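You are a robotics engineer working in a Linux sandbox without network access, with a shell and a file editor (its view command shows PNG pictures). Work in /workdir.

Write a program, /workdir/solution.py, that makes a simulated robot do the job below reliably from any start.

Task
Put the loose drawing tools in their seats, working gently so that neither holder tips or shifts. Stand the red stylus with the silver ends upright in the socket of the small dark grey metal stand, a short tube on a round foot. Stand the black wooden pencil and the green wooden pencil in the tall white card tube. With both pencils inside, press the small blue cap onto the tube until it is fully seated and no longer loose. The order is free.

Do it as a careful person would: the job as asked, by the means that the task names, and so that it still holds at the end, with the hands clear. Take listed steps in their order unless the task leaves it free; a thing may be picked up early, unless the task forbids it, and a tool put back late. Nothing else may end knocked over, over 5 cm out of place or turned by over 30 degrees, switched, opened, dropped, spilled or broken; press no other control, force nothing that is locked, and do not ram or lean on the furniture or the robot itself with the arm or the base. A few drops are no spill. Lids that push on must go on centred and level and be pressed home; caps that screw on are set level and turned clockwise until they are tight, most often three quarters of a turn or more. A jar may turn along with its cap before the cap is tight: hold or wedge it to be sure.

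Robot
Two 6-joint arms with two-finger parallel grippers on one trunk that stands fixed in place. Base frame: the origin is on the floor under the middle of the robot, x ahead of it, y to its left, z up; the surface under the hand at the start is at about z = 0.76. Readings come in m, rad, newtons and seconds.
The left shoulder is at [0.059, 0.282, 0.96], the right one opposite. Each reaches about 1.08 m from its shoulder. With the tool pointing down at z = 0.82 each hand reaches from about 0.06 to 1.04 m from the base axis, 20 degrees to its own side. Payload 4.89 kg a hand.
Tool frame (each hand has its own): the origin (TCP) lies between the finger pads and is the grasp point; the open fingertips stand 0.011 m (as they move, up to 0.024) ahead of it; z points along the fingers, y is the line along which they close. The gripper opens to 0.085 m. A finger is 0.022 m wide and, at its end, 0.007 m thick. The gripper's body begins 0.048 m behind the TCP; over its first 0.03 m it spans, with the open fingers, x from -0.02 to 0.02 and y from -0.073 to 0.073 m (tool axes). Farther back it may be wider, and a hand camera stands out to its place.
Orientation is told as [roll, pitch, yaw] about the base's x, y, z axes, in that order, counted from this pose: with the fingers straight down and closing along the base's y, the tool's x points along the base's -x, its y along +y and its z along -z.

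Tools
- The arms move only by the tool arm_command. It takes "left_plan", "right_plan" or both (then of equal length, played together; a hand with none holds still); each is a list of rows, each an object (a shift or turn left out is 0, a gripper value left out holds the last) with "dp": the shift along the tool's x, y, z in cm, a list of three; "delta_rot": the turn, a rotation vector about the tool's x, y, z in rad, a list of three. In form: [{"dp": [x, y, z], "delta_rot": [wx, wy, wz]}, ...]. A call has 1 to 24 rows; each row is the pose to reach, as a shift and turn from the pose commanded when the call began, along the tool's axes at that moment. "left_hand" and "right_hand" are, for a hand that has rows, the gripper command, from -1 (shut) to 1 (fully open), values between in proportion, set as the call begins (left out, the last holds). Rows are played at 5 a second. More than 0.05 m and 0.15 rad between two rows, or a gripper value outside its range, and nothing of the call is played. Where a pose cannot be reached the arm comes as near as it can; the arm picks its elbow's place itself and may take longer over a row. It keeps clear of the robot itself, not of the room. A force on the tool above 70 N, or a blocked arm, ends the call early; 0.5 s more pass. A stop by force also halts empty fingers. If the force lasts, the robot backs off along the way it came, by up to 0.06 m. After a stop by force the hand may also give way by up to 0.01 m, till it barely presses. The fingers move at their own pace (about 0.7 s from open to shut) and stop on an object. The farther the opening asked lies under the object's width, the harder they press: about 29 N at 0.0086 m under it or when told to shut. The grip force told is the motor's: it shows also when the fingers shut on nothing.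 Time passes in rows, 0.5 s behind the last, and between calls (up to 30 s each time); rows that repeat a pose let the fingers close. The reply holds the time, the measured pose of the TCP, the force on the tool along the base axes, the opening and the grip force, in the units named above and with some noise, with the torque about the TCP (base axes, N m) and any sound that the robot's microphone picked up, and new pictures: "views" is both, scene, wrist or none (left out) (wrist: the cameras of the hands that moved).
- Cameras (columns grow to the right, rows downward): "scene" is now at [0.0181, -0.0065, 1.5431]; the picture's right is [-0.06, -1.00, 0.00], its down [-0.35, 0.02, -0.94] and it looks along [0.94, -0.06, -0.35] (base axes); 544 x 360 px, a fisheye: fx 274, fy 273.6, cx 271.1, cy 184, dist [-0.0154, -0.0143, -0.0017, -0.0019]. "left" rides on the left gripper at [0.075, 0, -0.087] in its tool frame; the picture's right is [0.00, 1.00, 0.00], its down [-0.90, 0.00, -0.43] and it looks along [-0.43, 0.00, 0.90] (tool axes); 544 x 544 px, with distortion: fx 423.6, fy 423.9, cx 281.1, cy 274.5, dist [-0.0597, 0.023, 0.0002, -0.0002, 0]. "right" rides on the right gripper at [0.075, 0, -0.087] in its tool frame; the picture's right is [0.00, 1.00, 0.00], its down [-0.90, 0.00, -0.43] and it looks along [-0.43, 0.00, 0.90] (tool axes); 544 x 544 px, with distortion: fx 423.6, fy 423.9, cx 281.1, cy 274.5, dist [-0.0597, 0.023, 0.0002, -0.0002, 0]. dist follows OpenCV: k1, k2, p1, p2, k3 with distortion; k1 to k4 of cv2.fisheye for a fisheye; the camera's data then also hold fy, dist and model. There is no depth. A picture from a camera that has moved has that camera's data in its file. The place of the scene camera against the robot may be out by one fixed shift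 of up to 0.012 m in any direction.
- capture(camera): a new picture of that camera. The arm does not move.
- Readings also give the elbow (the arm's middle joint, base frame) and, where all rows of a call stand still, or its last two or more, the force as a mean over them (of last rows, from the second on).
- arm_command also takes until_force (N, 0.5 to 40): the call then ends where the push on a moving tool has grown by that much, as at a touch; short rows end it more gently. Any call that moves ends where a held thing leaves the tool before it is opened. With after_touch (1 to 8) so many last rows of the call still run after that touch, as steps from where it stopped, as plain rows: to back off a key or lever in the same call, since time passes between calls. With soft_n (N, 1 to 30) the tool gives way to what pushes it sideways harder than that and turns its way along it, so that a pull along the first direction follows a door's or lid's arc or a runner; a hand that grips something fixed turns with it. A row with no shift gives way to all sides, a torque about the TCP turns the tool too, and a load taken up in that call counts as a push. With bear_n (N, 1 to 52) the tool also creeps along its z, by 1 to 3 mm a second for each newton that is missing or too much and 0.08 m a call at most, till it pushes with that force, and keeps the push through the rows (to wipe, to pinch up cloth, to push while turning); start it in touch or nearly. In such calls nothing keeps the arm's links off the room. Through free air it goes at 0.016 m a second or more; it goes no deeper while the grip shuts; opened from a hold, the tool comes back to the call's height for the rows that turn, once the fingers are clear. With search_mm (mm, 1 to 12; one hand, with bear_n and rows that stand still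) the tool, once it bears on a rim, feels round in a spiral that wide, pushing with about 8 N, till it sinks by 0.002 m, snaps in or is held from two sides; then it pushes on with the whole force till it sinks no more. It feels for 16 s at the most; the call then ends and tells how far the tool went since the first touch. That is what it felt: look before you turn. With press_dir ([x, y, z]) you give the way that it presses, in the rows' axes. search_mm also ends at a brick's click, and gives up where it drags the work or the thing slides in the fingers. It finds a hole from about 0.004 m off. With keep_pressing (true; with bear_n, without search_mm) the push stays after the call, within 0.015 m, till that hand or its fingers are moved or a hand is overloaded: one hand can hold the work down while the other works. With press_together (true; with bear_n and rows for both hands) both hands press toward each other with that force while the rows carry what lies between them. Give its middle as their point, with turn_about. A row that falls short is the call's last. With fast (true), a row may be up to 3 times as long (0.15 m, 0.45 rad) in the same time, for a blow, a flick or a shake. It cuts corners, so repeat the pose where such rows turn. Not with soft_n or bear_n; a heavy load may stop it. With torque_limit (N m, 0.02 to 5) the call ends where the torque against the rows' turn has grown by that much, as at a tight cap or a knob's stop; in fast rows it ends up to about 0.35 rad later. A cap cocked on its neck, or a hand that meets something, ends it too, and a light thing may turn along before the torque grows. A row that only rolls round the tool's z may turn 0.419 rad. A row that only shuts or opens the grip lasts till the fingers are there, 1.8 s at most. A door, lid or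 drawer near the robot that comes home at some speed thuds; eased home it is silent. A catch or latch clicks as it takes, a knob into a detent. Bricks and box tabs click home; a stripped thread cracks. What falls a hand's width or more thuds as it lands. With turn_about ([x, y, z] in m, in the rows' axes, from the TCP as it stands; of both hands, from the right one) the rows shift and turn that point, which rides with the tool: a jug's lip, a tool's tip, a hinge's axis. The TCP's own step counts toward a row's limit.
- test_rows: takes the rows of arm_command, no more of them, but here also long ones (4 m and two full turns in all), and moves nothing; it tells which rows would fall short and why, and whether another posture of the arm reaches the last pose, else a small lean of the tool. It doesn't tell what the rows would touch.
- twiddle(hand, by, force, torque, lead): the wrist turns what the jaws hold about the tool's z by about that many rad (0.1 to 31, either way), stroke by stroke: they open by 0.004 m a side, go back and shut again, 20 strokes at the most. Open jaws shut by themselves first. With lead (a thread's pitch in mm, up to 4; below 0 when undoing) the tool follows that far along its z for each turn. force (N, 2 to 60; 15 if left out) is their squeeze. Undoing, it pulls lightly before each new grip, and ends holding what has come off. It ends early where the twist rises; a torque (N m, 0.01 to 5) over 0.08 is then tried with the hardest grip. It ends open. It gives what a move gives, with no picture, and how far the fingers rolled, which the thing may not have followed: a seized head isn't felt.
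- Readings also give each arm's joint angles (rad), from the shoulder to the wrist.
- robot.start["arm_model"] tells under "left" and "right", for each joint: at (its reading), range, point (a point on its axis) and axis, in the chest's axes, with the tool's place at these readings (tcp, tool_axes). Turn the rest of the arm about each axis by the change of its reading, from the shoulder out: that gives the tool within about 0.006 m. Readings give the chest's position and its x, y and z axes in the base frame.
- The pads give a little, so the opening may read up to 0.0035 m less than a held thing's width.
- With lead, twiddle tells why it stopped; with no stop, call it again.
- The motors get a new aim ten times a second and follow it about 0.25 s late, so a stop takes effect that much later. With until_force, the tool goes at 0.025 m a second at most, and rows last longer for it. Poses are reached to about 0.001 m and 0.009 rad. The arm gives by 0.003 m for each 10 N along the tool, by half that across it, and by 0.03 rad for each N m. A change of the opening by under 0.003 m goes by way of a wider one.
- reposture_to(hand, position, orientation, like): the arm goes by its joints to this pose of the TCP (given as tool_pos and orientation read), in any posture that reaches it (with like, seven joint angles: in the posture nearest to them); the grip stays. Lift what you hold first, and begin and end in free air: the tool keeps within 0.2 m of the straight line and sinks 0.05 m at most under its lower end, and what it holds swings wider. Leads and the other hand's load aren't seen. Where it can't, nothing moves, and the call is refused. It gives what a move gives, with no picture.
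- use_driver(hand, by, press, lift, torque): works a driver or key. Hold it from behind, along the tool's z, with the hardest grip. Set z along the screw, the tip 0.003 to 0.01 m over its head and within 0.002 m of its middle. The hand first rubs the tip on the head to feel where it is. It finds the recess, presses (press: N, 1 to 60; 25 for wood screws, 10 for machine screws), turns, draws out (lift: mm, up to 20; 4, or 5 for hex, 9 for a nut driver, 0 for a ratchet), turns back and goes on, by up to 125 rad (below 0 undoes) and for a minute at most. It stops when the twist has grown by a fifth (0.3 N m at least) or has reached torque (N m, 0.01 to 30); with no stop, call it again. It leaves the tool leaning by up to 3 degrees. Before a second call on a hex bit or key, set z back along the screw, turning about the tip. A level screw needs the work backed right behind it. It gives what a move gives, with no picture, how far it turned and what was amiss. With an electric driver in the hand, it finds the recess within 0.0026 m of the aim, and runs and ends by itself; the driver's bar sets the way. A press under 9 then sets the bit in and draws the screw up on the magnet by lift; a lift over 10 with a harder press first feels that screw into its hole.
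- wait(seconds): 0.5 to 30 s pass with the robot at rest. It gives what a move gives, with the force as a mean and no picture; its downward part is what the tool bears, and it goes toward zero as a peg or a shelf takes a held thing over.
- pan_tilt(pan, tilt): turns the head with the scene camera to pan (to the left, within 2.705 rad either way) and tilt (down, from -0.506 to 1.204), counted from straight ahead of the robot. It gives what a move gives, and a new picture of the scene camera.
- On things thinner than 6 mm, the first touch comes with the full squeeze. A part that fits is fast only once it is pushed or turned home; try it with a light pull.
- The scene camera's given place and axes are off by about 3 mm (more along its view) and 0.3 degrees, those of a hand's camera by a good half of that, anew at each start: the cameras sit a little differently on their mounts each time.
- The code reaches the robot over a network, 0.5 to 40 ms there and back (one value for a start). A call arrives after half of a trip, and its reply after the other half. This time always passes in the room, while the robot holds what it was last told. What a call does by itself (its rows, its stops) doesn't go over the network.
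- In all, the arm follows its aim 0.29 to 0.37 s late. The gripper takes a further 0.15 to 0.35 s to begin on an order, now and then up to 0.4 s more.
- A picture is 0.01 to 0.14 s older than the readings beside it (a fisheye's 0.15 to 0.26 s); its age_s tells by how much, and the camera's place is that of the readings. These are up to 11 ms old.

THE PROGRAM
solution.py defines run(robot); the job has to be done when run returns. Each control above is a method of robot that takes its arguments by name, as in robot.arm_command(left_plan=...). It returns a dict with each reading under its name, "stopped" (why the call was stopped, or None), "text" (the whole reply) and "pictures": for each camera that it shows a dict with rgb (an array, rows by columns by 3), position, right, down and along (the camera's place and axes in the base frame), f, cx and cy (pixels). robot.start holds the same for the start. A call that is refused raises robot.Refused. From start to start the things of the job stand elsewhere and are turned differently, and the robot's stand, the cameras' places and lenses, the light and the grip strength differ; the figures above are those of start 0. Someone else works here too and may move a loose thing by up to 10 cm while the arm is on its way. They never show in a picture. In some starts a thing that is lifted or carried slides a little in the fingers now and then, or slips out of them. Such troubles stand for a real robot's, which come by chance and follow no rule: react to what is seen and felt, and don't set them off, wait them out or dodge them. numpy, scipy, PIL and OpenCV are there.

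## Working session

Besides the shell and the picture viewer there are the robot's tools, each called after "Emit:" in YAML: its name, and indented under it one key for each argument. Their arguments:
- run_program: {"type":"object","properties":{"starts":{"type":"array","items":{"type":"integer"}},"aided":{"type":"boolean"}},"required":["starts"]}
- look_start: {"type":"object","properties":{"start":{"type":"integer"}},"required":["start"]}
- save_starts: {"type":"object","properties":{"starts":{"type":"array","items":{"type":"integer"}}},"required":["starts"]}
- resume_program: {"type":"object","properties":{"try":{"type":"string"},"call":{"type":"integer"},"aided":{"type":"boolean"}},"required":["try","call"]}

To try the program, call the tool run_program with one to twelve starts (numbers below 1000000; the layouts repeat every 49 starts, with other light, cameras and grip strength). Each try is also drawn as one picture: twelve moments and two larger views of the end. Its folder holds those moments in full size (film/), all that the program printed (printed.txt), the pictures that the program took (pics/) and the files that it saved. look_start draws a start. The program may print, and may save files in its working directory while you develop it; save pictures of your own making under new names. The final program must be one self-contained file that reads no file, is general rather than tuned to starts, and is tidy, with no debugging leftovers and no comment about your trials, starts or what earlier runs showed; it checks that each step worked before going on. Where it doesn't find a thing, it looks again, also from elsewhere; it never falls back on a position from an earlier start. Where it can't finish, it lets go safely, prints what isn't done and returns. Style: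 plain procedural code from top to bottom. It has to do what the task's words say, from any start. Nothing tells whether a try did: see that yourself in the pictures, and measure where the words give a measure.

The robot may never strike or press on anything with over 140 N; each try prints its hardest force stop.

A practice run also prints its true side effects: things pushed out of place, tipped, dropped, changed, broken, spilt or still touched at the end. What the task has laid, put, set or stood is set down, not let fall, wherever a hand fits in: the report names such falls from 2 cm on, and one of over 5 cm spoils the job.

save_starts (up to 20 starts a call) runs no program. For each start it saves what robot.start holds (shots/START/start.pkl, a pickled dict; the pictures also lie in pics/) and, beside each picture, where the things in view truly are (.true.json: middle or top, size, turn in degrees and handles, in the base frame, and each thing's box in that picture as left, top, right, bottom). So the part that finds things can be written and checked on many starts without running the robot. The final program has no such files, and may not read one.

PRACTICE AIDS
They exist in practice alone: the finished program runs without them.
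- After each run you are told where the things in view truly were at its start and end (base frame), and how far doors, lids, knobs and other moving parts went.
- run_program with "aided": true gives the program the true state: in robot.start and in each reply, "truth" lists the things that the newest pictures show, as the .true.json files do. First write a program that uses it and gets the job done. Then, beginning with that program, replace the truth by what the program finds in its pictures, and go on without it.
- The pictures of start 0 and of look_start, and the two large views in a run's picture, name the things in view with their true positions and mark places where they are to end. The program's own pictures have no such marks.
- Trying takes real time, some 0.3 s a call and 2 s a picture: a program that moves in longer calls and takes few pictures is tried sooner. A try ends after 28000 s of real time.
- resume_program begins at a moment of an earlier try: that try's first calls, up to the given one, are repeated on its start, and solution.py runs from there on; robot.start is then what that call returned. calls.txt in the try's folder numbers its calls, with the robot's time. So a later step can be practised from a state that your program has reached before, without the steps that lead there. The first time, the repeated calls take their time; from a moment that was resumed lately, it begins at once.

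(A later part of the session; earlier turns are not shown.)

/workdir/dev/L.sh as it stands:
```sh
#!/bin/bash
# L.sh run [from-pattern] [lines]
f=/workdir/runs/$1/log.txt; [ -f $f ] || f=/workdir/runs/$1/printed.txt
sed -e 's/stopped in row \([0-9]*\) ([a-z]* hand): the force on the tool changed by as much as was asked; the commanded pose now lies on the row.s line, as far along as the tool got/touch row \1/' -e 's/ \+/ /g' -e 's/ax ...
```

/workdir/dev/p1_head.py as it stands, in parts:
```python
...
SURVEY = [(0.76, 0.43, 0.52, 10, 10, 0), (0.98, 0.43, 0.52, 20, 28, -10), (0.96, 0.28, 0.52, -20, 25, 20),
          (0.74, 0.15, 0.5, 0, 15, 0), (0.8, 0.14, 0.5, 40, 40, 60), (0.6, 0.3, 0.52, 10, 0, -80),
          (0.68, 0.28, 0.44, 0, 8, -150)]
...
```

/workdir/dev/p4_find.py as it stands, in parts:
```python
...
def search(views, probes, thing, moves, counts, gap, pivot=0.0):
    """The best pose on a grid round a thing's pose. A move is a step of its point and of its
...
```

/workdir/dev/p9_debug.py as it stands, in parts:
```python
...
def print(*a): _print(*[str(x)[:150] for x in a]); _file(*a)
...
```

```bash
cd /workdir/dev && cat > S.sh <<'E'
#!/bin/bash
# S.sh runprefix : end state summary from debug logs
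for d in /workdir/runs/$1_*; do
 echo "$(basename $d): cap $(grep -A2 'CHECK cap_is_on' $d/log.txt | grep 'truth blue' | tail -1 | sed 's/.*cap //; s/yaw.*tilt/tilt/') first $(grep -A2 'CHECK cap_is_on' $d/log.txt | grep 'truth blue' | head -1 | sed 's/.*cap \[[^,]*,[^,]*,//; s/\] yaw.*tilt/ t/; s/\[.*//') presses $(grep -c pressed $d/log.txt) snapF $(grep 'heard: snap' $d/log.txt | sed 's/.*F \[[^,]*,[^,]*, //; s/\].*//' | tr '\n' ' ') picks $(grep -c PICK $d/log.txt) surveys $(grep -c SURVEY $d/log.txt) capsc $(grep 'held cap' $d/log.txt | sed 's/.* sc //; s/ .*//' | tr '\n' ' ') mouth $(grep -A3 'held cap' $d/log.txt | grep mouth | sed 's/.* sc //' | tr '\n' ' ')"
done
E
chmod +x S.sh; ./S.sh 033; for s in 19 21 24; do echo == $s; grep -B7 -m1 "Trouble" ../runs/033_start$s/log.txt | sed 's/  */ /g' | cut -c1-200 | grep -v park; done
```

```text
033_start17: cap [0.818, -0.332, 0.957] tilt 0 [0.952, 0.962] first  0.965 t 0  presses 1 snapF 10.4  picks 11 surveys 1 capsc 0.57  mouth 0.37 
033_start19: cap [0.879, -0.186, 0.957] tilt 0 [0.952, 0.962] first  0.958 t 0  presses 1 snapF 10.0  picks 6 surveys 1 capsc 0.44  mouth 0.35 
033_start20: cap [0.745, -0.402, 0.957] tilt 0 [0.952, 0.962] first  0.958 t 0  presses 1 snapF 10.2  picks 5 surveys 1 capsc 0.53  mouth 0.44 
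033_start21: cap [0.797, -0.42, 0.957] tilt 0 [0.952, 0.962] first  0.964 t 3  presses 1 snapF 9.5  picks 7 surveys 1 capsc 0.50  mouth 0.40 
033_start22: cap [0.597, -0.42, 0.957] tilt 0 [0.952, 0.962] first  0.958 t 0  presses 1 snapF 10.0  picks 5 surveys 1 capsc 0.47  mouth 0.36 
033_start23: cap [0.769, -0.323, 0.957] tilt 0 [0.952, 0.962] first  0.965 t 0  presses 2 snapF 10.9  picks 5 surveys 1 capsc 0.65  mouth 0.40 
033_start24: cap [0.798, -0.145, 0.957] tilt 0 [0.952, 0.962] first  0.964 t 4  presses 1 snapF 3.8  picks 8 surveys 1 capsc 0.54  mouth 0.28 
033_start25: cap [0.639, -0.291, 0.957] tilt 0 [0.952, 0.962] first  0.965 t 0  presses 1 snapF 8.6  picks 5 surveys 1 capsc 0.51  mouth 0.20 
033_start26: cap [0.734, -0.197, 0.957] tilt 0 [0.952, 0.962] first  0.958 t 0  presses 1 snapF 10.9  picks 5 surveys 1 capsc 0.68  mouth 0.35 
033_start27: cap [0.763, -0.169, 0.957] tilt 0 [0.952, 0.962] first  0.965 t 0  presses 1 snapF 11.0  picks 5 surveys 1 capsc 0.65  mouth 0.38 
033_start28: cap [0.847, -0.294, 0.957] tilt 0 [0.952, 0.962] first  0.965 t 4  presses 1 snapF 10.0  picks 7 surveys 1 capsc 0.36  mouth 0.46 
033_start29: cap [0.734, -0.379, 0.957] tilt 0 [0.952, 0.962] first  0.964 t 3  presses 1 snapF 10.0  picks 4 surveys 1 capsc 0.33  mouth 0.34 
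== 19
[30 t=53] surveyed 36s cpu, edge 0.528 {'left': array([-0.0012, 0.0012, 0.003 , 0.0035, -0.0014, -0.0043, 0.0013, 0.0019, 0.0008]), 'right': array([ 0.0004, -0.0007, -0.0018, 0.0014, -0.0003, -0.0018,
[30 t=53] PICK black pencil left [0.8134 0.5019 0.7849] z [ 0. 0. -1.] cost 1.43
[32 t=87] find black pencil pt [0.6817 0.3983 0.764 ] ax [-0.785 -0.62 0. ] sc 0.61 mid [0.7492 0.4515 0.764 ] 0.4s
 truth drawing pencil [0.748, 0.451, 0.764] yaw -142.0 tilt 0 [0.76, 0.768]
 truth drawing pencil [0.593, 0.249, 0.764] yaw -157.0 tilt 0 [0.76, 0.768]
[34 t=90] stop: stopped in row 15 (left hand): the force on the tool changed by as much as was asked; the commanded pose now lies on the row's line, as far along as the tool got | heard: None left [0.
[34 t=94] touch left z shift 0.0008 -> -0.0001 eye 0.0021
Trouble: the fingers stand 0.0 mm apart: they don't hold the black pencil.
== 21
[48 t=125] PICK black pencil right [0.7956 0.057 0.7849] z [ 0. 0. -1.] cost 1.90
[53 t=140] find black pencil pt [ 0.6782 -0.0612 0.764 ] ax [-0.699 -0.715 0. ] sc 0.50 mid [0.7383 0.0003 0.764 ] 0.5s
 truth drawing pencil [0.738, -0.001, 0.764] yaw -135.0 tilt 0 [0.76, 0.768]
 truth drawing pencil [0.975, 0.228, 0.764] yaw 164.0 tilt 0 [0.76, 0.768]
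[55 t=143] stop: stopped in row 17 (right hand): the force on the tool changed by as much as was asked; the commanded pose now lies on the row's line, as far along as the tool got | heard: None right 
[55 t=147] touch right z shift -0.0000 -> -0.0002 eye -0.0039
Trouble: the fingers stand 0.1 mm apart: they don't hold the black pencil.
== 24
[30 t=55] find stylus pt [0.5704 0.0493 0.7645] ax [-0.151 0.988 0. ] sc 0.84 mid [ 0.5795 -0.0105 0.7645] 2.2s
[30 t=55] surveyed 37s cpu, edge 0.525 {'left': array([-0.0004, 0.0008, 0.0006, -0.0009, 0.0027, 0.0027, 0.0011, -0.0006, 0.0009]), 'right': array([ 0.0009, 0.0009, 0.0003, -0.0009, -0.0021, -0.0023, 
[30 t=55] PICK black pencil left [0.7001 0.5338 0.7849] z [ 0. 0. -1.] cost 1.44
[32 t=90] find black pencil pt [0.858 0.4763 0.764 ] ax [ 0.941 -0.338 0. ] sc 0.59 mid [0.7771 0.5054 0.764 ] 0.5s
 truth drawing pencil [0.777, 0.506, 0.764] yaw -20.0 tilt 0 [0.76, 0.768]
[34 t=93] stop: stopped in row 15 (left hand): the force on the tool changed by as much as was asked; the commanded pose now lies on the row's line, as far along as the tool got | heard: None left [0.
[34 t=96] touch left z shift 0.0009 -> -0.0003 eye -0.0007
Trouble: the fingers stand 0.0 mm apart: they don't hold the black pencil.
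```

```bash
cd /workdir/dev && ./L.sh 033_start17 "PICK stylus" 60 | cut -c1-170 | grep -v "stop: touch\| touch "
```

```text
[156 t=377] PICK stylus right [ 0.857 -0.1872 0.7872] z [ 0.16 0.3 -0.94] cost 2.29
[158 t=383] find stylus pt [ 0.905 -0.0949 0.7645] ax [0.455 0.89 0. ] sc 0.87 mid [ 0.8775 -0.1488 0.7645] 0.4s
 truth stylus [0.88, -0.149, 0.765] yaw -117.0 tilt 3 [0.76, 0.77]
Trouble: the fingers stand 13.7 mm apart: they don't hold the stylus.
[166 t=399] SEEK stylus [ 0.8785 -0.1462 0.7645]
[168 t=404] find stylus pt [ 0.9056 -0.0935 0.7645] ax [0.486 0.874 0. ] sc 0.84 mid [ 0.8762 -0.1463 0.7645] 0.8s
 truth stylus [0.878, -0.148, 0.765] yaw -119.0 tilt 3 [0.76, 0.77]
[168 t=404] PICK stylus right [ 0.8646 -0.1672 0.7872] z [-0.17 -0.3 -0.94] cost 2.55
[171 t=415] find stylus pt [ 0.9057 -0.0935 0.7645] ax [0.486 0.874 0. ] sc 0.88 mid [ 0.8764 -0.1464 0.7645] 0.3s
 truth stylus [0.878, -0.148, 0.765] yaw -119.0 tilt 3 [0.76, 0.77]
Trouble: the fingers stand 12.5 mm apart: they don't hold the stylus.
[178 t=430] SEEK stylus [ 0.8762 -0.1463 0.7645]
[180 t=434] find stylus pt [ 0.9012 -0.0903 0.7645] ax [0.473 0.881 0. ] sc 0.84 mid [ 0.8726 -0.1436 0.7645] 0.7s
 truth stylus [0.874, -0.145, 0.766] yaw -119.0 tilt 25 [0.758, 0.773]
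[180 t=434] PICK stylus right [ 0.8612 -0.1646 0.7872] z [-0.16 -0.3 -0.94] cost 2.37
[183 t=443] find stylus pt [ 0.9008 -0.0913 0.7645] ax [0.476 0.879 0. ] sc 0.65 mid [ 0.872 -0.1445 0.7645] 0.4s
 truth stylus [0.874, -0.145, 0.766] yaw -119.0 tilt 25 [0.758, 0.773]
Trouble: the fingers stand 12.7 mm apart: they don't hold the stylus.
[191 t=459] SEEK stylus [ 0.8726 -0.1436 0.7645]
[193 t=464] find stylus pt [ 0.9016 -0.0907 0.7645] ax [0.482 0.876 0. ] sc 0.85 mid [ 0.8725 -0.1437 0.7645] 0.7s
 truth stylus [0.875, -0.145, 0.764] yaw -118.0 tilt 9 [0.759, 0.77]
[193 t=464] PICK stylus right [ 0.8712 -0.148 0.7872] z [-0.02 -0.34 -0.94] cost 2.90
[196 t=476] find stylus pt [ 0.9004 -0.0904 0.7645] ax [0.466 0.885 0. ] sc 0.49 mid [ 0.8722 -0.144 0.7645] 0.4s
 truth stylus [0.875, -0.145, 0.764] yaw -118.0 tilt 9 [0.759, 0.77]
[201 t=489] picked w=0.0092 pt [-0.0633 -0. 0.0002] ax [-0.939 -0. -0.345] sc 1.00
[201 t=489] LAY stylus right [ 0.7369 -0.0043 0.7872]
[204 t=498] let go at [ 0.7364 -0.0044 0.7869] F [0.0, -0.4, -0.6] w 0.0092
[207 t=503] SEEK stylus [ 0.7374 -0.0053 0.7652]
[209 t=506] find stylus pt [0.7056 0.0555 0.7645] ax [-0.437 0.9 0. ] sc 0.87 mid [0.732 0.001 0.7645] 0.5s
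 truth stylus [0.734, 0.002, 0.765] yaw -64.0 tilt 3 [0.76, 0.77]
[209 t=506] PICK stylus right [ 0.7373 -0.0126 0.7856] z [-0.22 0.67 -0.71] cost 4.68
[212 t=516] find stylus pt [0.7059 0.0546 0.7645] ax [-0.437 0.899 0. ] sc 0.89 mid [0.7323 0.0002 0.7645] 0.2s
 truth stylus [0.734, 0.002, 0.765] yaw -64.0 tilt 3 [0.76, 0.77]
[217 t=527] picked w=0.0095 pt [ 0.0381 -0. 0.0671] ax [ 0.705 -0. 0.71 ] sc 1.00
[219 t=535] over [0.6097 0.0135 0.9024] z [ 0.35 0.61 -0.71] w 0.0095
[222 t=540] find stand pt [0.619 0.0319 0.81 ] sc 0.71 mid [0.619 0.0319 0.785 ] 0.2s
 truth stylus stand [0.62, 0.03, 0.785] yaw -50.0 tilt 0 [0.76, 0.81]
[222 t=540] mouth right pt [0.6197 0.0302 0.81 ] sc 0.54
[222 t=540] mouth left pt [0.6188 0.0326 0.81 ] sc 0.56
[222 t=540] held rod pt [0.6196 0.0327 0.8284] ax [ 0.016 -0.018 -1. ] sc 0.58 mid [0.6186 0.0338 0.8889] | load [0.0377 0.0012 0.0673] [ 0.707 -0.02 0.707] was [ 0.0381 
 truth stylus [0.617, 0.034, 0.888] yaw -156.0 tilt 90 [0.827, 0.949]
[224 t=546] let go at [0.6114 0.0107 0.844 ] F [0.7, 0.3, 1.5] w 0.0095
[229 t=554] CHECK stylus_stands stylus True pt [0.6189 0.0297 0.771 ] ax [-0.021 -0.012 -1. ] sc 0.47
All four things are seated.
[232 t=566] end
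```

```bash
cd /workdir/runs && for s in 17 21 23 24 25 27 28 29 19; do echo "== $s: $(grep 'press_cap' 033_start$s/moves.txt | sed 's/.*pos \[[^ ]* *[^ ]* *\([^ ]*\) *\].*F \[[^,]*,[^,]*, \([^]]*\)\].*/\1 \2/' | awk '{printf "%.1f:%s ", ($1-0.98)*1000, $2}')"; done; for s in 19 21 24 17; do echo == $s; grep -m1 -B4 -A1 " w 0.0\(001\)\?  " 033_start$s/moves.txt | sed 's/  */ /g' | cut -c1-140; done
```

```text
== 17: 141020.0:right 142020.0:right 143020.0:right 144020.0:right 145020.0:right 146020.0:right 147020.0:right 148020.0:right 149020.0:right 150020.0:right 151020.0:right 
== 21: 156020.0:right 157020.0:right 158020.0:right 159020.0:right 160020.0:right 161020.0:right 162020.0:right 163020.0:right 164020.0:right 165020.0:right 
== 23: 104020.0:right 105020.0:right 106020.0:right 107020.0:right 108020.0:right 109020.0:right 110020.0:right 111020.0:right 112020.0:right 113020.0:right 114020.0:right 124020.0:right 125020.0:right 126020.0:right 127020.0:right 128020.0:right 129020.0:right 130020.0:right 131020.0:right 132020.0:right 
== 24: 137020.0:right 138020.0:right 139020.0:right 140020.0:right 141020.0:right 142020.0:right 
== 25: 126020.0:right 127020.0:right 128020.0:right 129020.0:right 130020.0:right 131020.0:right 132020.0:right 133020.0:right 134020.0:right 
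== 27: 103020.0:right 104020.0:right 105020.0:right 106020.0:right 107020.0:right 108020.0:right 109020.0:right 110020.0:right 111020.0:right 112020.0:right 113020.0:right 
== 28: 150020.0:right 151020.0:right 152020.0:right 153020.0:right 154020.0:right 155020.0:right 156020.0:right 157020.0:right 158020.0:right 159020.0:right 160020.0:right 
== 29: 102020.0:right 103020.0:right 104020.0:right 105020.0:right 106020.0:right 
== 19: 131020.0:right 132020.0:right 133020.0:right 134020.0:right 135020.0:right 136020.0:right 
== 19
29 right 12 pos [ 0.6084 -0.2956 1.0824] err [ 0.3 -0.4 0. ] rot 0.004 F [0.5, 0.9, -0.1] w 0.0852 travel
31 left 19 pos [0.8132 0.5013 0.8544] err [-0.3 -0.6 -0.4] rot 0.003 F [0.5, 0.1, -0.2] w 0.0282 travel
33 left 9 pos [0.8127 0.5012 0.7967] err [-0.2 -0.5 -0.1] rot 0.004 F [-0.6, 0.1, 0.6] w 0.0282 glide
34 left 18 pos [0.8129 0.5018 0.7843] err [ 0. 0.1 -0.1] rot 0.003 F [-0.1, -0.9, 0.9] w 0.0281 STOP glide
35 left 5 pos [0.8128 0.5017 0.7837] err [-0.1 -0. 0.2] rot 0.003 F [-0.7, -0.3, 0.6] w 0.0 set_fingers
36 left 1 pos [0.8128 0.5017 0.7837] err [-0.1 -0. 0.2] rot 0.003 F [0.0, 1.0, 0.6] w 0.0 set_fingers
== 21
50 left 26 pos [0.4199 0.7 1.1992] err [-0.1 -0. -0.8] rot 0.004 F [0.3, 0.3, -0.8] w 0.0854 travel
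52 right 27 pos [0.7963 0.0574 0.856 ] err [0.7 0.4 1.1] rot 0.006 F [-0.3, 0.5, 0.5] w 0.0284 travel
54 right 9 pos [0.7953 0.0585 0.7981] err [0.4 0.3 1.2] rot 0.006 F [0.3, 0.6, -0.3] w 0.0284 glide
55 right 19 pos [0.7957 0.0588 0.7836] err [0.8 0.6 0.1] rot 0.005 F [-0.4, 1.0, 2.2] w 0.0284 STOP glide
56 right 5 pos [0.7957 0.0587 0.7836] err [0.8 0.5 0.3] rot 0.005 F [-0.1, -0.5, 0.6] w 0.0001 set_fingers
57 right 1 pos [0.7957 0.0587 0.7836] err [0.8 0.5 0.3] rot 0.005 F [-0.2, -1.2, 0.5] w 0.0001 set_fingers
== 24
29 right 12 pos [ 0.6074 -0.2957 1.0822] err [-0.7 -0.5 -0.2] rot 0.003 F [0.0, -0.8, 0.5] w 0.0852 travel
31 left 21 pos [0.6995 0.5337 0.8532] err [-0.6 -0.1 -1.7] rot 0.003 F [0.6, 0.3, -0.6] w 0.0275 travel
33 left 9 pos [0.7007 0.5334 0.7968] err [-0.2 0.7 -0.1] rot 0.005 F [0.3, -0.9, 0.4] w 0.0275 glide
34 left 18 pos [0.7002 0.5328 0.7847] err [-0.7 0.1 -0.1] rot 0.004 F [0.8, 0.2, 1.0] w 0.0275 STOP glide
35 left 5 pos [0.7002 0.5329 0.7837] err [-0.7 0.2 0.1] rot 0.004 F [-0.5, -0.4, 1.0] w 0.0 set_fingers
36 left 1 pos [0.7002 0.5329 0.7837] err [-0.7 0.2 0.1] rot 0.004 F [-0.8, -0.4, -0.2] w 0.0 set_fingers
== 17
62 right 30 pos [ 0.8116 -0.3721 1.0223] err [ 0.1 0.7 -0.5] rot 0.002 F [0.1, 0.4, 0.2] w 0.0851 travel
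65 left 31 pos [1.007 0.1912 0.8582] err [1.5 1. 1. ] rot 0.005 F [0.4, 0.4, -0.2] w 0.0276 travel
67 left 9 pos [1.0062 0.1892 0.8009] err [0.7 0.1 1.7] rot 0.003 F [0.1, -0.4, -0.4] w 0.0276 glide
68 left 19 pos [1.0061 0.1894 0.7881] err [ 0.6 0.3 -0. ] rot 0.002 F [-0.3, -0.3, 1.7] w 0.0276 STOP glide
69 left 5 pos [1.0068 0.1898 0.7927] err [1.3 0.7 6.9] rot 0.007 F [-1.4, -0.3, 9.7] w 0.0 set_fingers
70 left 1 pos [1.0069 0.1897 0.7927] err [1.4 0.6 6.9] rot 0.007 F [-0.7, 0.1, 10.2] w 0.0 set_fingers
```

```bash
cd /workdir/runs && for s in 17 21 23 24 25 27 28 29 19; do echo "== $s: $(grep 'press_cap' 033_start$s/moves.txt | python3 -c "
import sys,re
for l in sys.stdin:
    z=float(re.search(r'pos \[(.*?)\]',l).group(1).split()[2]); f=re.search(r'F \[(.*?)\]',l).group(1).split(',')[2]
    print('%.1f:%s'%(1000*(z-0.98),f.strip()),end=' ')")"; done; for s in 19 21 24 17; do echo == $s; grep -m1 -A4 "Trouble: the fingers stand 0" 033_start$s/log.txt | sed 's/  */ /g' | cut -c1-140; done
```

```text
== 17: 10.1:2.9 10.1:3.8 9.8:5.8 9.7:8.4 8.6:8.5 8.5:10.8 8.4:9.9 8.4:11.9 5.0:10.6 4.9:10.1 3.9:10.4 
== 21: 10.9:2.3 10.2:4.0 8.2:2.7 7.0:1.9 6.2:1.5 5.4:3.0 5.2:4.9 5.0:6.3 4.9:9.4 4.0:9.5 
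== 23: 9.6:2.1 9.5:2.4 9.1:4.4 9.1:5.3 8.9:6.3 8.4:9.2 8.3:10.9 8.0:13.4 8.0:13.0 7.8:16.5 7.2:17.1 8.2:3.9 8.2:2.7 7.9:5.8 7.7:9.0 7.6:10.8 7.4:12.1 7.4:13.2 5.1:10.0 4.1:10.9 
== 24: 8.6:2.8 8.3:4.5 8.1:6.2 8.1:5.5 7.8:6.8 4.4:3.8 
== 25: 9.7:2.8 9.3:4.0 8.2:5.8 8.0:8.9 8.0:7.4 7.6:8.2 7.3:12.5 7.2:14.7 3.8:8.6 
== 27: 9.5:2.0 9.1:3.8 8.7:5.5 8.5:5.2 8.3:8.2 8.2:9.7 8.1:10.8 7.7:11.9 4.6:9.7 4.6:11.4 3.7:11.0 
== 28: 9.6:1.6 9.1:3.8 9.1:5.6 8.8:5.3 8.5:7.1 8.4:8.4 8.0:9.2 7.5:12.1 7.2:13.2 4.8:9.1 3.9:10.0 
== 29: 5.2:4.1 5.1:5.8 5.0:7.5 4.9:9.0 3.8:10.0 
== 19: 5.4:2.9 5.3:5.4 5.1:5.9 4.8:7.5 4.6:9.4 3.9:10.0 
== 19
Trouble: the fingers stand 0.0 mm apart: they don't hold the black pencil.
[39 t=103] SEEK black pencil [0.7492 0.4526 0.764 ]
[41 t=106] find black pencil pt [0.7079 0.4798 0.764 ] ax [-0.81 -0.586 0. ] sc 0.79 mid [0.7775 0.5302 0.764 ] 0.9s
 truth drawing pencil [0.778, 0.53, 0.764] yaw -144.0 tilt 0 [0.76, 0.768]
 truth drawing pencil [0.593, 0.249, 0.764] yaw -157.0 tilt 0 [0.76, 0.768]
== 21
Trouble: the fingers stand 0.1 mm apart: they don't hold the black pencil.
[60 t=156] SEEK black pencil [ 0.7383 -0.0002 0.764 ]
[62 t=160] find black pencil pt [ 0.5803 -0.0708 0.764 ] ax [-0.719 -0.695 0. ] sc 0.79 mid [ 0.6422 -0.011 0.764 ] 0.6s
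 truth drawing pencil [0.642, -0.012, 0.764] yaw -136.0 tilt 18 [0.759, 0.769]
 truth drawing pencil [0.975, 0.228, 0.764] yaw 164.0 tilt 0 [0.76, 0.768]
== 24
Trouble: the fingers stand 0.0 mm apart: they don't hold the black pencil.
[39 t=106] SEEK black pencil [0.7762 0.5061 0.764 ]
[41 t=109] find black pencil pt [0.8667 0.5595 0.764 ] ax [ 0.964 -0.267 0. ] sc 0.88 mid [0.7839 0.5824 0.764 ] 0.8s
 truth drawing pencil [0.784, 0.582, 0.764] yaw -16.0 tilt 72 [0.759, 0.769]
 truth drawing pencil [0.901, 0.211, 0.764] yaw -160.0 tilt 0 [0.76, 0.768]
== 17
Trouble: the fingers stand 0.1 mm apart: they don't hold the black pencil.
[37 t=98] SEEK black pencil [0.6231 0.2526 0.8293]
[39 t=101] find black pencil pt [0.6284 0.3358 0.764 ] ax [0.067 0.998 0. ] sc 0.82 mid [0.6226 0.25 0.764 ] 1.1s
 truth drawing pencil [0.622, 0.249, 0.764] yaw 86.0 tilt 0 [0.76, 0.768]
 truth drawing pencil [1.005, 0.188, 0.764] yaw -64.0 tilt 0 [0.76, 0.768]
```

```bash
cd /workdir/runs && for s in 27 23 19; do echo == $s; grep -A3 "held cap" 033_start$s/log.txt | sed 's/  */ /g' | cut -c1-200; n=$(ls 033_start$s/state_*_insert.gz | sed 's/.*state_//; s/_.*//'); awk -v n=$n '$1>n && $1<=n+10' 033_start$s/moves.txt | sed 's/  */ /g' | cut -c1-130; done; ls 033_start27/state*
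```

```text
== 27
[87 t=248] held cap pt [ 0.7861 -0.1634 1.0212] ax [-0.017 -0.03 0.999] sc 0.65 | load [-0.0014 -0.0008 0.0178] [ 0.026 -0.023 -0.999] was [ 0. -0. 0.0168] [ 0. 0. -1.] 1.3s
 truth card tube [0.763, -0.169, 0.86] yaw -180.0 tilt 0 [0.76, 0.96]
 truth blue cap [0.785, -0.164, 1.017] yaw -75.0 tilt 0 [1.012, 1.022]
[87 t=248] mouth right pt [ 0.7635 -0.1684 0.96 ] ax [0. 0. 1.] sc 0.38
88 right 10 pos [ 0.7542 -0.169 1.0022] err [-0.6 0.4 1.4] rot 0.006 F [-0.1, -0.4, 0.1] w 0.0344 glide
89 right 1 pos [ 0.7544 -0.169 1.0011] err [-1. 0.8 1.4] rot 0.006 F [-0.3, 0.3, 0.5] w 0.0344 trim
90 right 7 pos [ 0.754 -0.1695 0.9886] err [-1.4 0.3 1.4] rot 0.006 F [-0.6, -0.7, -0.4] w 0.0344 glide
91 right 1 pos [ 0.7551 -0.1691 0.9888] err [-1. 0.7 1.8] rot 0.006 F [0.1, -0.7, -0.5] w 0.0344 trim
92 right 21 pos [ 0.7624 -0.1672 0.9865] err [-1.1 0.6 4.2] rot 0.005 F [0.2, -0.2, 5.9] w 0.0344 insert_cap
93 right 5 pos [ 0.7625 -0.1672 0.9869] err [-1. 0.6 4.6] rot 0.004 F [0.9, -0.2, -0.4] w 0.0462 set_fingers
94 right 1 pos [ 0.7625 -0.1672 0.9869] err [-1. 0.6 4.6] rot 0.004 F [0.1, -0.1, -0.4] w 0.0462 set_fingers
95 right 6 pos [ 0.7631 -0.1669 1.0137] err [-0.4 0.9 1.4] rot 0.004 F [0.2, -0.2, 0.4] w 0.0462 glide
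96 right 16 pos [ 0.7806 -0.1394 1.0284] err [-0.1 -0.9 1.6] rot 0.006 F [0.0, -0.1, 0.5] w 0.0849 travel
== 23
[89 t=247] held cap pt [ 0.7941 -0.3248 1.0186] ax [-0.037 0. 0.999] sc 0.65 | load [-0.0015 -0.0009 0.0169] [ 0.048 0.007 -0.999] was [-0.0003 -0. 0.0161] [ 0.007 0. -1. ] 1.7s
 truth card tube [0.768, -0.323, 0.86] yaw 135.0 tilt 0 [0.76, 0.96]
 truth blue cap [0.792, -0.324, 1.015] yaw -90.0 tilt 0 [1.01, 1.02]
[89 t=247] mouth right pt [ 0.769 -0.3241 0.96 ] ax [0. 0. 1.] sc 0.40
90 right 10 pos [ 0.7611 -0.3232 0.9994] err [ 0.2 0.2 -0.8] rot 0.005 F [-1.0, 0.4, -0.4] w 0.0344 glide
91 right 1 pos [ 0.7602 -0.3233 0.999 ] err [-0.6 0.3 -1.8] rot 0.007 F [0.1, -0.7, 0.0] w 0.0344 trim
92 right 1 pos [ 0.7614 -0.3232 1.0005] err [-0. 0.5 -1.3] rot 0.007 F [0.0, -1.0, 1.0] w 0.0344 trim
93 right 7 pos [ 0.7615 -0.3242 0.9878] err [ 0.1 -0.5 -1.5] rot 0.007 F [-0.1, -0.4, -0.3] w 0.0344 glide
94 right 21 pos [ 0.7694 -0.3233 0.986 ] err [0.6 0.4 0.5] rot 0.003 F [0.2, -0.2, 4.4] w 0.0344 insert_cap
95 right 5 pos [ 0.7683 -0.3237 0.985 ] err [-0.5 -0. -0.5] rot 0.003 F [0.5, 0.7, 0.4] w 0.0459 set_fingers
96 right 1 pos [ 0.7683 -0.3237 0.9849] err [-0.5 -0. -0.6] rot 0.003 F [0.4, -1.0, 0.4] w 0.0459 set_fingers
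97 right 6 pos [ 0.769 -0.3242 1.0146] err [ 0.2 -0.5 -0.9] rot 0.003 F [-0.2, 1.2, -0.2] w 0.0459 glide
98 right 10 pos [ 0.8047 -0.3234 1.0253] err [ 1.2 0.7 -1.5] rot 0.005 F [-0.6, -0.2, 1.0] w 0.0853 travel
== 19
[116 t=310] held cap pt [ 0.9053 -0.1845 1.0207] ax [-0.006 0.008 1. ] sc 0.44 | load [0.0073 0.001 0.0161] [-0.339 0.009 -0.941] was [0.0064 0. 0.0167] [-0.344 0. -0.939] 1.6s
 truth card tube [0.879, -0.186, 0.86] yaw 140.0 tilt 0 [0.76, 0.96]
 truth blue cap [0.905, -0.186, 1.015] yaw -90.0 tilt 0 [1.01, 1.02]
[116 t=310] mouth right pt [ 0.8798 -0.1846 0.96 ] ax [0. 0. 1.] sc 0.35
117 right 10 pos [ 0.8742 -0.1872 1.0021] err [ 0.9 -1.4 0.5] rot 0.004 F [-0.9, 0.1, 0.0] w 0.0343 glide
118 right 1 pos [ 0.8733 -0.1861 1.0017] err [ 0.7 -1.5 0.4] rot 0.004 F [-1.0, 0.4, 1.0] w 0.0343 trim
119 right 7 pos [ 0.8734 -0.1861 0.9886] err [ 0.8 -1.5 -0.2] rot 0.004 F [-0.8, -0.3, 0.3] w 0.0336 glide
120 right 20 pos [ 0.8812 -0.1859 0.9853] err [ 0.7 -1.3 -0.1] rot 0.007 F [0.1, 0.0, 0.6] w 0.0336 insert_cap
121 right 5 pos [ 0.8812 -0.1859 0.9853] err [ 0.7 -1.3 -0.1] rot 0.007 F [-0.2, 0.5, -0.4] w 0.0462 set_fingers
122 right 1 pos [ 0.8812 -0.1859 0.9853] err [ 0.7 -1.3 -0.1] rot 0.007 F [1.0, 0.3, -0.3] w 0.0462 set_fingers
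123 right 6 pos [ 0.8809 -0.1859 1.0152] err [ 0.4 -1.3 -0.2] rot 0.007 F [0.0, -0.7, 0.1] w 0.0462 glide
124 right 24 pos [ 0.8722 -0.233 1.0181] err [ 0.7 -1.5 -0. ] rot 0.007 F [0.2, 0.7, -0.9] w 0.0849 travel
126 right 9 pos [ 0.8805 -0.1891 1.0307] err [ 0.3 -1.4 -0.3] rot 0.008 F [0.3, -0.4, 0.4] w 0.0 travel
033_start27/state_118_stylus.gz
033_start27/state_30_black.gz
033_start27/state_54_green.gz
033_start27/state_77_cap.gz
033_start27/state_87_insert.gz
```

```bash
cd /workdir/dev && wc -l p*.py && cat p1_head.py
```

```text
  266 p1_head.py
   77 p1b_kinds.py
  212 p2_motion.py
  115 p3_camera.py
  161 p4_find.py
  170 p5_look.py
  202 p6_plan.py
  311 p7_job.py
  130 p9_debug.py
 1644 total
"""Put both pencils in the card tube, press its cap home and stand the stylus in its stand.

The hand cameras survey the desk and calibrate themselves on its grain. Each thing is looked at
again before it is grasped and is measured in the hand before it goes into its holder.

A pose is a pair (position, axes). A thing has a kind, a point (a rod's tip, or the middle of a
round thing's top) and an axis (toward the tip, or upward). All that is known is kept in `cell`.
"""
from itertools import combinations, product
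from types import SimpleNamespace

import cv2
import numpy as np
from scipy.spatial.transform import Rotation

UP = np.array([0.0, 0.0, 1.0])
TABLE = 0.76
CEILING = 1.6
CLUTTER_HEIGHT = 0.07

# The part of the desk that is searched, and the part that is mostly bare wood.
DESK = ((0.44, -0.64), (1.12, 0.68))
OPEN_DESK = ((0.59, -0.55), (0.97, 0.55))

# The arms: link lengths, joint limits with a margin, and the hand camera's nominal pose.
SIDE = {"left": 1.0, "right": -1.0}
OTHER = {"left": "right", "right": "left"}
ARM_BASE = np.array([0.06, 0.42, 0.96])
UPPER_ARM, FOREARM, WRIST_OFFSET, WRIST_LINK, TOOL_LINK = 0.425, 0.3922, 0.134, 0.1, 0.242
JOINT_LOW = np.array([-2.9, -1.55, 0.22, -1.05, 0.35, -3.02])
JOINT_HIGH = np.array([2.9, 1.85, 2.75, 4.65, 2.79, 3.02])
TOOL_DOWN = np.diag([-1.0, 1.0, -1.0])
CAMERA_PLACE = np.array([0.075, 0.0, -0.087])
CAMERA_LEAN = 0.4436
CAMERA_AXES = Rotation.from_euler("zy", [np.pi / 2, -CAMERA_LEAN]).as_matrix()
FULL_OPENING = 0.085
PAD_HALF_WIDTH = 0.011

# The left hand's survey (the right one's is its mirror image): the spot that the camera faces,
# its distance, and its azimuth, lean and spin in degrees.
SURVEY = [(0.76, 0.43, 0.52, 10, 10, 0), (0.98, 0.43, 0.52, 20, 28, -10), (0.96, 0.28, 0.52, -20, 25, 20),
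          (0.74, 0.15, 0.5, 0, 15, 0), (0.8, 0.14, 0.5, 40, 40, 60), (0.6, 0.3, 0.52, 10, 0, -80),
          (0.68, 0.28, 0.44, 0, 8, -150)]

# Ways to take the cap: cost, the fingers' tilt in degrees and their spin, and how far back from the
# cap's middle and under its top their lowest corner goes.
CAP_GRASPS = [(0, 0, 0, 0, 0.0068), (1, 20, 0, 0.003, 0.0076), (2, 20, np.pi, 0.003, 0.0076),
              (2.5, 36, 0, 0.001, 0.0075), (4, 50, np.pi, -0.0005, 0.0072)]

# The cap's way into the tube: how far the middle of its underside is from the mouth's middle toward the
# side that dips, how high over the rim, and its tilt in degrees.
CAP_WAY = [(-0.004, 0.016, 25), (-0.004, 0.0035, 25), (0.002, 0.0033, 25), (0.0018, 0.0006, 15), (0.001, -0.0015, 7),
           (0, -0.003, 0), (0, -0.0042, 0)]

# Presses on the cap, made in turn until it snaps: the spot's offset from the cap's middle and the most force.
# Those near the edge level a cap that sits cocked.
PRESSES = [((0, 0), 17), ((0, 0), 20), ((0.012, 0), 12), ((-0.006, 0.0105), 12), ((-0.006, -0.0105), 12),
           ((0, 0), 20), ((0, 0), 25)]

# Fingers that stand closer than this hold the cap by its plug.
FLANGE_WIDTH = 0.0317

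HOVER = 0.07
REMAP_ROWS = 32000
ATTEMPTS = 5
ROUNDS = 2

# Forces in newtons: a touch that stands out from the sensor's noise, and what the cap's plug may take
# to enter the tube.
TOUCH = 5
PLUG_FORCE = 9


class Trouble(Exception):
    """A step did not go as it should; the text says what was seen or felt."""


class NoWay(Trouble):
    """An arm has not moved, since it found no clear way."""


# ---------------------------------------------------------------- geometry

def unit(v):
    return np.asarray(v, float) / np.linalg.norm(v)


def heading(angle):
    return np.array([np.cos(angle), np.sin(angle), 0.0])


def bearing(v):
    return np.arctan2(v[1], v[0])


def circle(count):
    """So many evenly spread angles."""
    return np.arange(count) * 2 * np.pi / count


def turn(vector):
    return Rotation.from_rotvec(vector).as_matrix()


def angle_between(a, b):
    return np.arctan2(np.linalg.norm(np.cross(a, b)), a @ b)


def turn_between(a, b):
    """The smallest turn that takes direction a to direction b."""
    axis = np.cross(a, b)
    return turn(axis / max(np.linalg.norm(axis), 1e-12) * angle_between(a, b))


def straight(start, end, step, turn_step=0.12):
    """Poses along the straight line from one pose (left out) to another."""
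    shift, twist = end[0] - start[0], Rotation.from_matrix(start[1].T @ end[1]).as_rotvec()
    count = int(np.ceil(max(np.linalg.norm(shift) / step, np.linalg.norm(twist) / turn_step, 1e-6)))
    return [(start[0] + shift * t, start[1] @ turn(twist * t)) for t in np.arange(1, count + 1) / count]


def shifted(pose, shift):
    return pose[0] + shift, pose[1]


def pose_gap(a, b):
    return np.linalg.norm(a[0] - b[0]) + 0.2 * Rotation.from_matrix(a[1].T @ b[1]).magnitude()


def make_thing(kind, point, axis, score=1.0):
    return SimpleNamespace(kind=kind, point=point, axis=axis, score=score)


def points_along(thing, count):
    return thing.point - np.linspace(0, thing.kind.length, count)[:, None] * thing.axis


def middle_of(thing):
    return points_along(thing, 3)[1]


def in_tool(pose, thing):
    """A thing in the frame of a tool at this pose; held, it is that tool's load."""
    return make_thing(thing.kind, (thing.point - pose[0]) @ pose[1], thing.axis @ pose[1])


def carried(pose, load):
    """Where a load is with the tool at this pose."""
    return make_thing(load.kind, pose[0] + pose[1] @ load.point, pose[1] @ load.axis)


def placing(load, axes, point, axis):
    """The tool pose, turned as little as may be from these axes, that gives a load this point and axis."""
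    axes = turn_between(axes @ load.axis, axis) @ axes
    return point - axes @ load.point, axes


# ---------------------------------------------------------------- the arms

def tool_axes(azimuth, tilt, spin=0.0):
    """Fingers tilted from straight down toward an azimuth; with no spin the camera trails."""
    return turn(azimuth * UP) @ turn([0, -tilt, 0]) @ TOOL_DOWN @ turn(spin * UP)


def camera_pose(target, distance, azimuth, lean, spin, dip=0.0):
    """The tool pose from which its camera sees a target along a line that leans from straight down.
    With dip, the target shows that far from the picture's middle, away from the fingers."""
    facing = tool_axes(azimuth, lean, spin)
    axes = facing @ turn([0, CAMERA_LEAN - dip, 0])
    return np.asarray(target) - distance * facing[:, 2] - axes @ CAMERA_PLACE, axes


def finger_reach(opening):
    """How far the fingertips stand ahead of the TCP at this opening."""
    return np.sqrt(0.057 ** 2 - (opening / 2 - 0.006) ** 2) - 0.033


def fingertips_at(spot, axes, opening):
    """The tool pose that puts the lowest point of the fingertips' ends round a spot."""
    edge = -PAD_HALF_WIDTH * np.round(np.clip(axes[2, 0] / 0.2, -1, 1))
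    return spot - axes @ [edge, 0, finger_reach(opening)], axes


def fingertip_height(pose, opening):
    place, axes = pose
    return place[2] + finger_reach(opening) * axes[2, 2] - PAD_HALF_WIDTH * abs(axes[2, 0])


def arm_base(hand):
    return ARM_BASE * [1, SIDE[hand], 1]


def arm_frames(hand, q):
    """Joint centres, the inward direction and the tool pose for rows of joint angles."""
    side = SIDE[hand]
    pan, lift, bend, pitch, swing, roll = np.atleast_2d(q).T[:, :, None]
    out = np.hstack([np.cos(pan), -side * np.sin(pan), 0 * pan])
    inward = side * np.cross(out, UP)
    elbow = arm_base(hand) + UPPER_ARM * (np.sin(lift) * out + np.cos(lift) * UP)
    wrist = elbow + FOREARM * (np.sin(lift + bend) * out + np.cos(lift + bend) * UP)
    slope = lift + bend - pitch
    link = np.cos(slope) * out - np.sin(slope) * UP
    knuckle = wrist + WRIST_OFFSET * inward + WRIST_LINK * link
    z = np.cos(swing) * inward - np.sin(swing) * (np.sin(slope) * out + np.cos(slope) * UP)
    x = side * np.sin(roll) * np.cross(z, link) - np.cos(roll) * link
    return SimpleNamespace(elbow=elbow, wrist=wrist, knuckle=knuckle, inward=inward, link=link,
                           tcp=knuckle + TOOL_LINK * z, axes=np.stack([x, np.cross(z, x), z], -1))


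def solve_arm(hand, pose):
    """Joint angles (elbow up) that give this tool pose, or None where there are none."""
    side, (place, axes) = SIDE[hand], pose
    x, z = axes[:, 0], axes[:, 2]
    knuckle = place - TOOL_LINK * z - arm_base(hand)
    radius = np.hypot(*knuckle[:2])
    if radius < 2 * WRIST_OFFSET:
        return None
    azimuth = bearing(knuckle) + side * np.arcsin(WRIST_OFFSET / radius)
    out, inward = heading(azimuth), heading(azimuth - side * np.pi / 2)
    slope = np.arctan2(-z @ out, -z[2])
    link = np.cos(slope) * out - np.sin(slope) * UP
    wrist = knuckle - WRIST_LINK * link
    cosine = ((wrist @ out) ** 2 + wrist[2] ** 2 - UPPER_ARM ** 2 - FOREARM ** 2) / (2 * UPPER_ARM * FOREARM)
    if abs(cosine) > 1:
        return None
    bend = np.arccos(cosine)
    lift = np.arctan2(wrist @ out, wrist[2]) - np.arctan2(FOREARM * np.sin(bend), UPPER_ARM + FOREARM * cosine)
    q = np.array([-side * azimuth, lift, bend, (lift + bend - slope + 1.33) % (2 * np.pi) - 1.33,
                  np.arccos(np.clip(z @ inward, -1, 1)), np.arctan2(side * x @ np.cross(z, link), -x @ link)])
    return q if np.all((q > JOINT_LOW) & (q < JOINT_HIGH)) else None


def postures(hand, poses):
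    """Joint angles along straight lines through these poses, or None if the arm can't follow."""
    if solve_arm(hand, poses[0]) is None:
        return None
    fine = poses[:1] + [pose for a, b in zip(poses, poses[1:]) for pose in straight(a, b, 0.04)]
    q = [solve_arm(hand, pose) for pose in fine]
    if any(posture is None for posture in q) or np.abs(np.diff(q, axis=0)).max(initial=0) > 0.6:
        return None
    return np.array(q)


def strain(q):
    """A cost that grows as postures come near a straight elbow or a joint's end."""
    q = np.atleast_2d(q)
    return np.maximum(0.4 - np.minimum(q - JOINT_LOW, JOINT_HIGH - q).min(0), 0).sum()


def pose_of(cell, hand):
    """The tool's measured pose."""
    axes = Rotation.from_euler("xyz", cell.reply[hand + "_orientation"]).as_matrix() @ TOOL_DOWN
    return np.array(cell.reply[hand + "_tool_pos"]) + cell.mounts[hand][6:], axes


def joints_of(cell, hand):
    return np.delete(cell.reply[hand + "_joint angles"], 2)


def opening_of(cell, hand):
    return cell.reply[hand + "_grip_width"]


def over_table(cell, hand):
    """How high a hand's fingertips read over the table."""
    return fingertip_height(pose_of(cell, hand), opening_of(cell, hand)) - TABLE
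```

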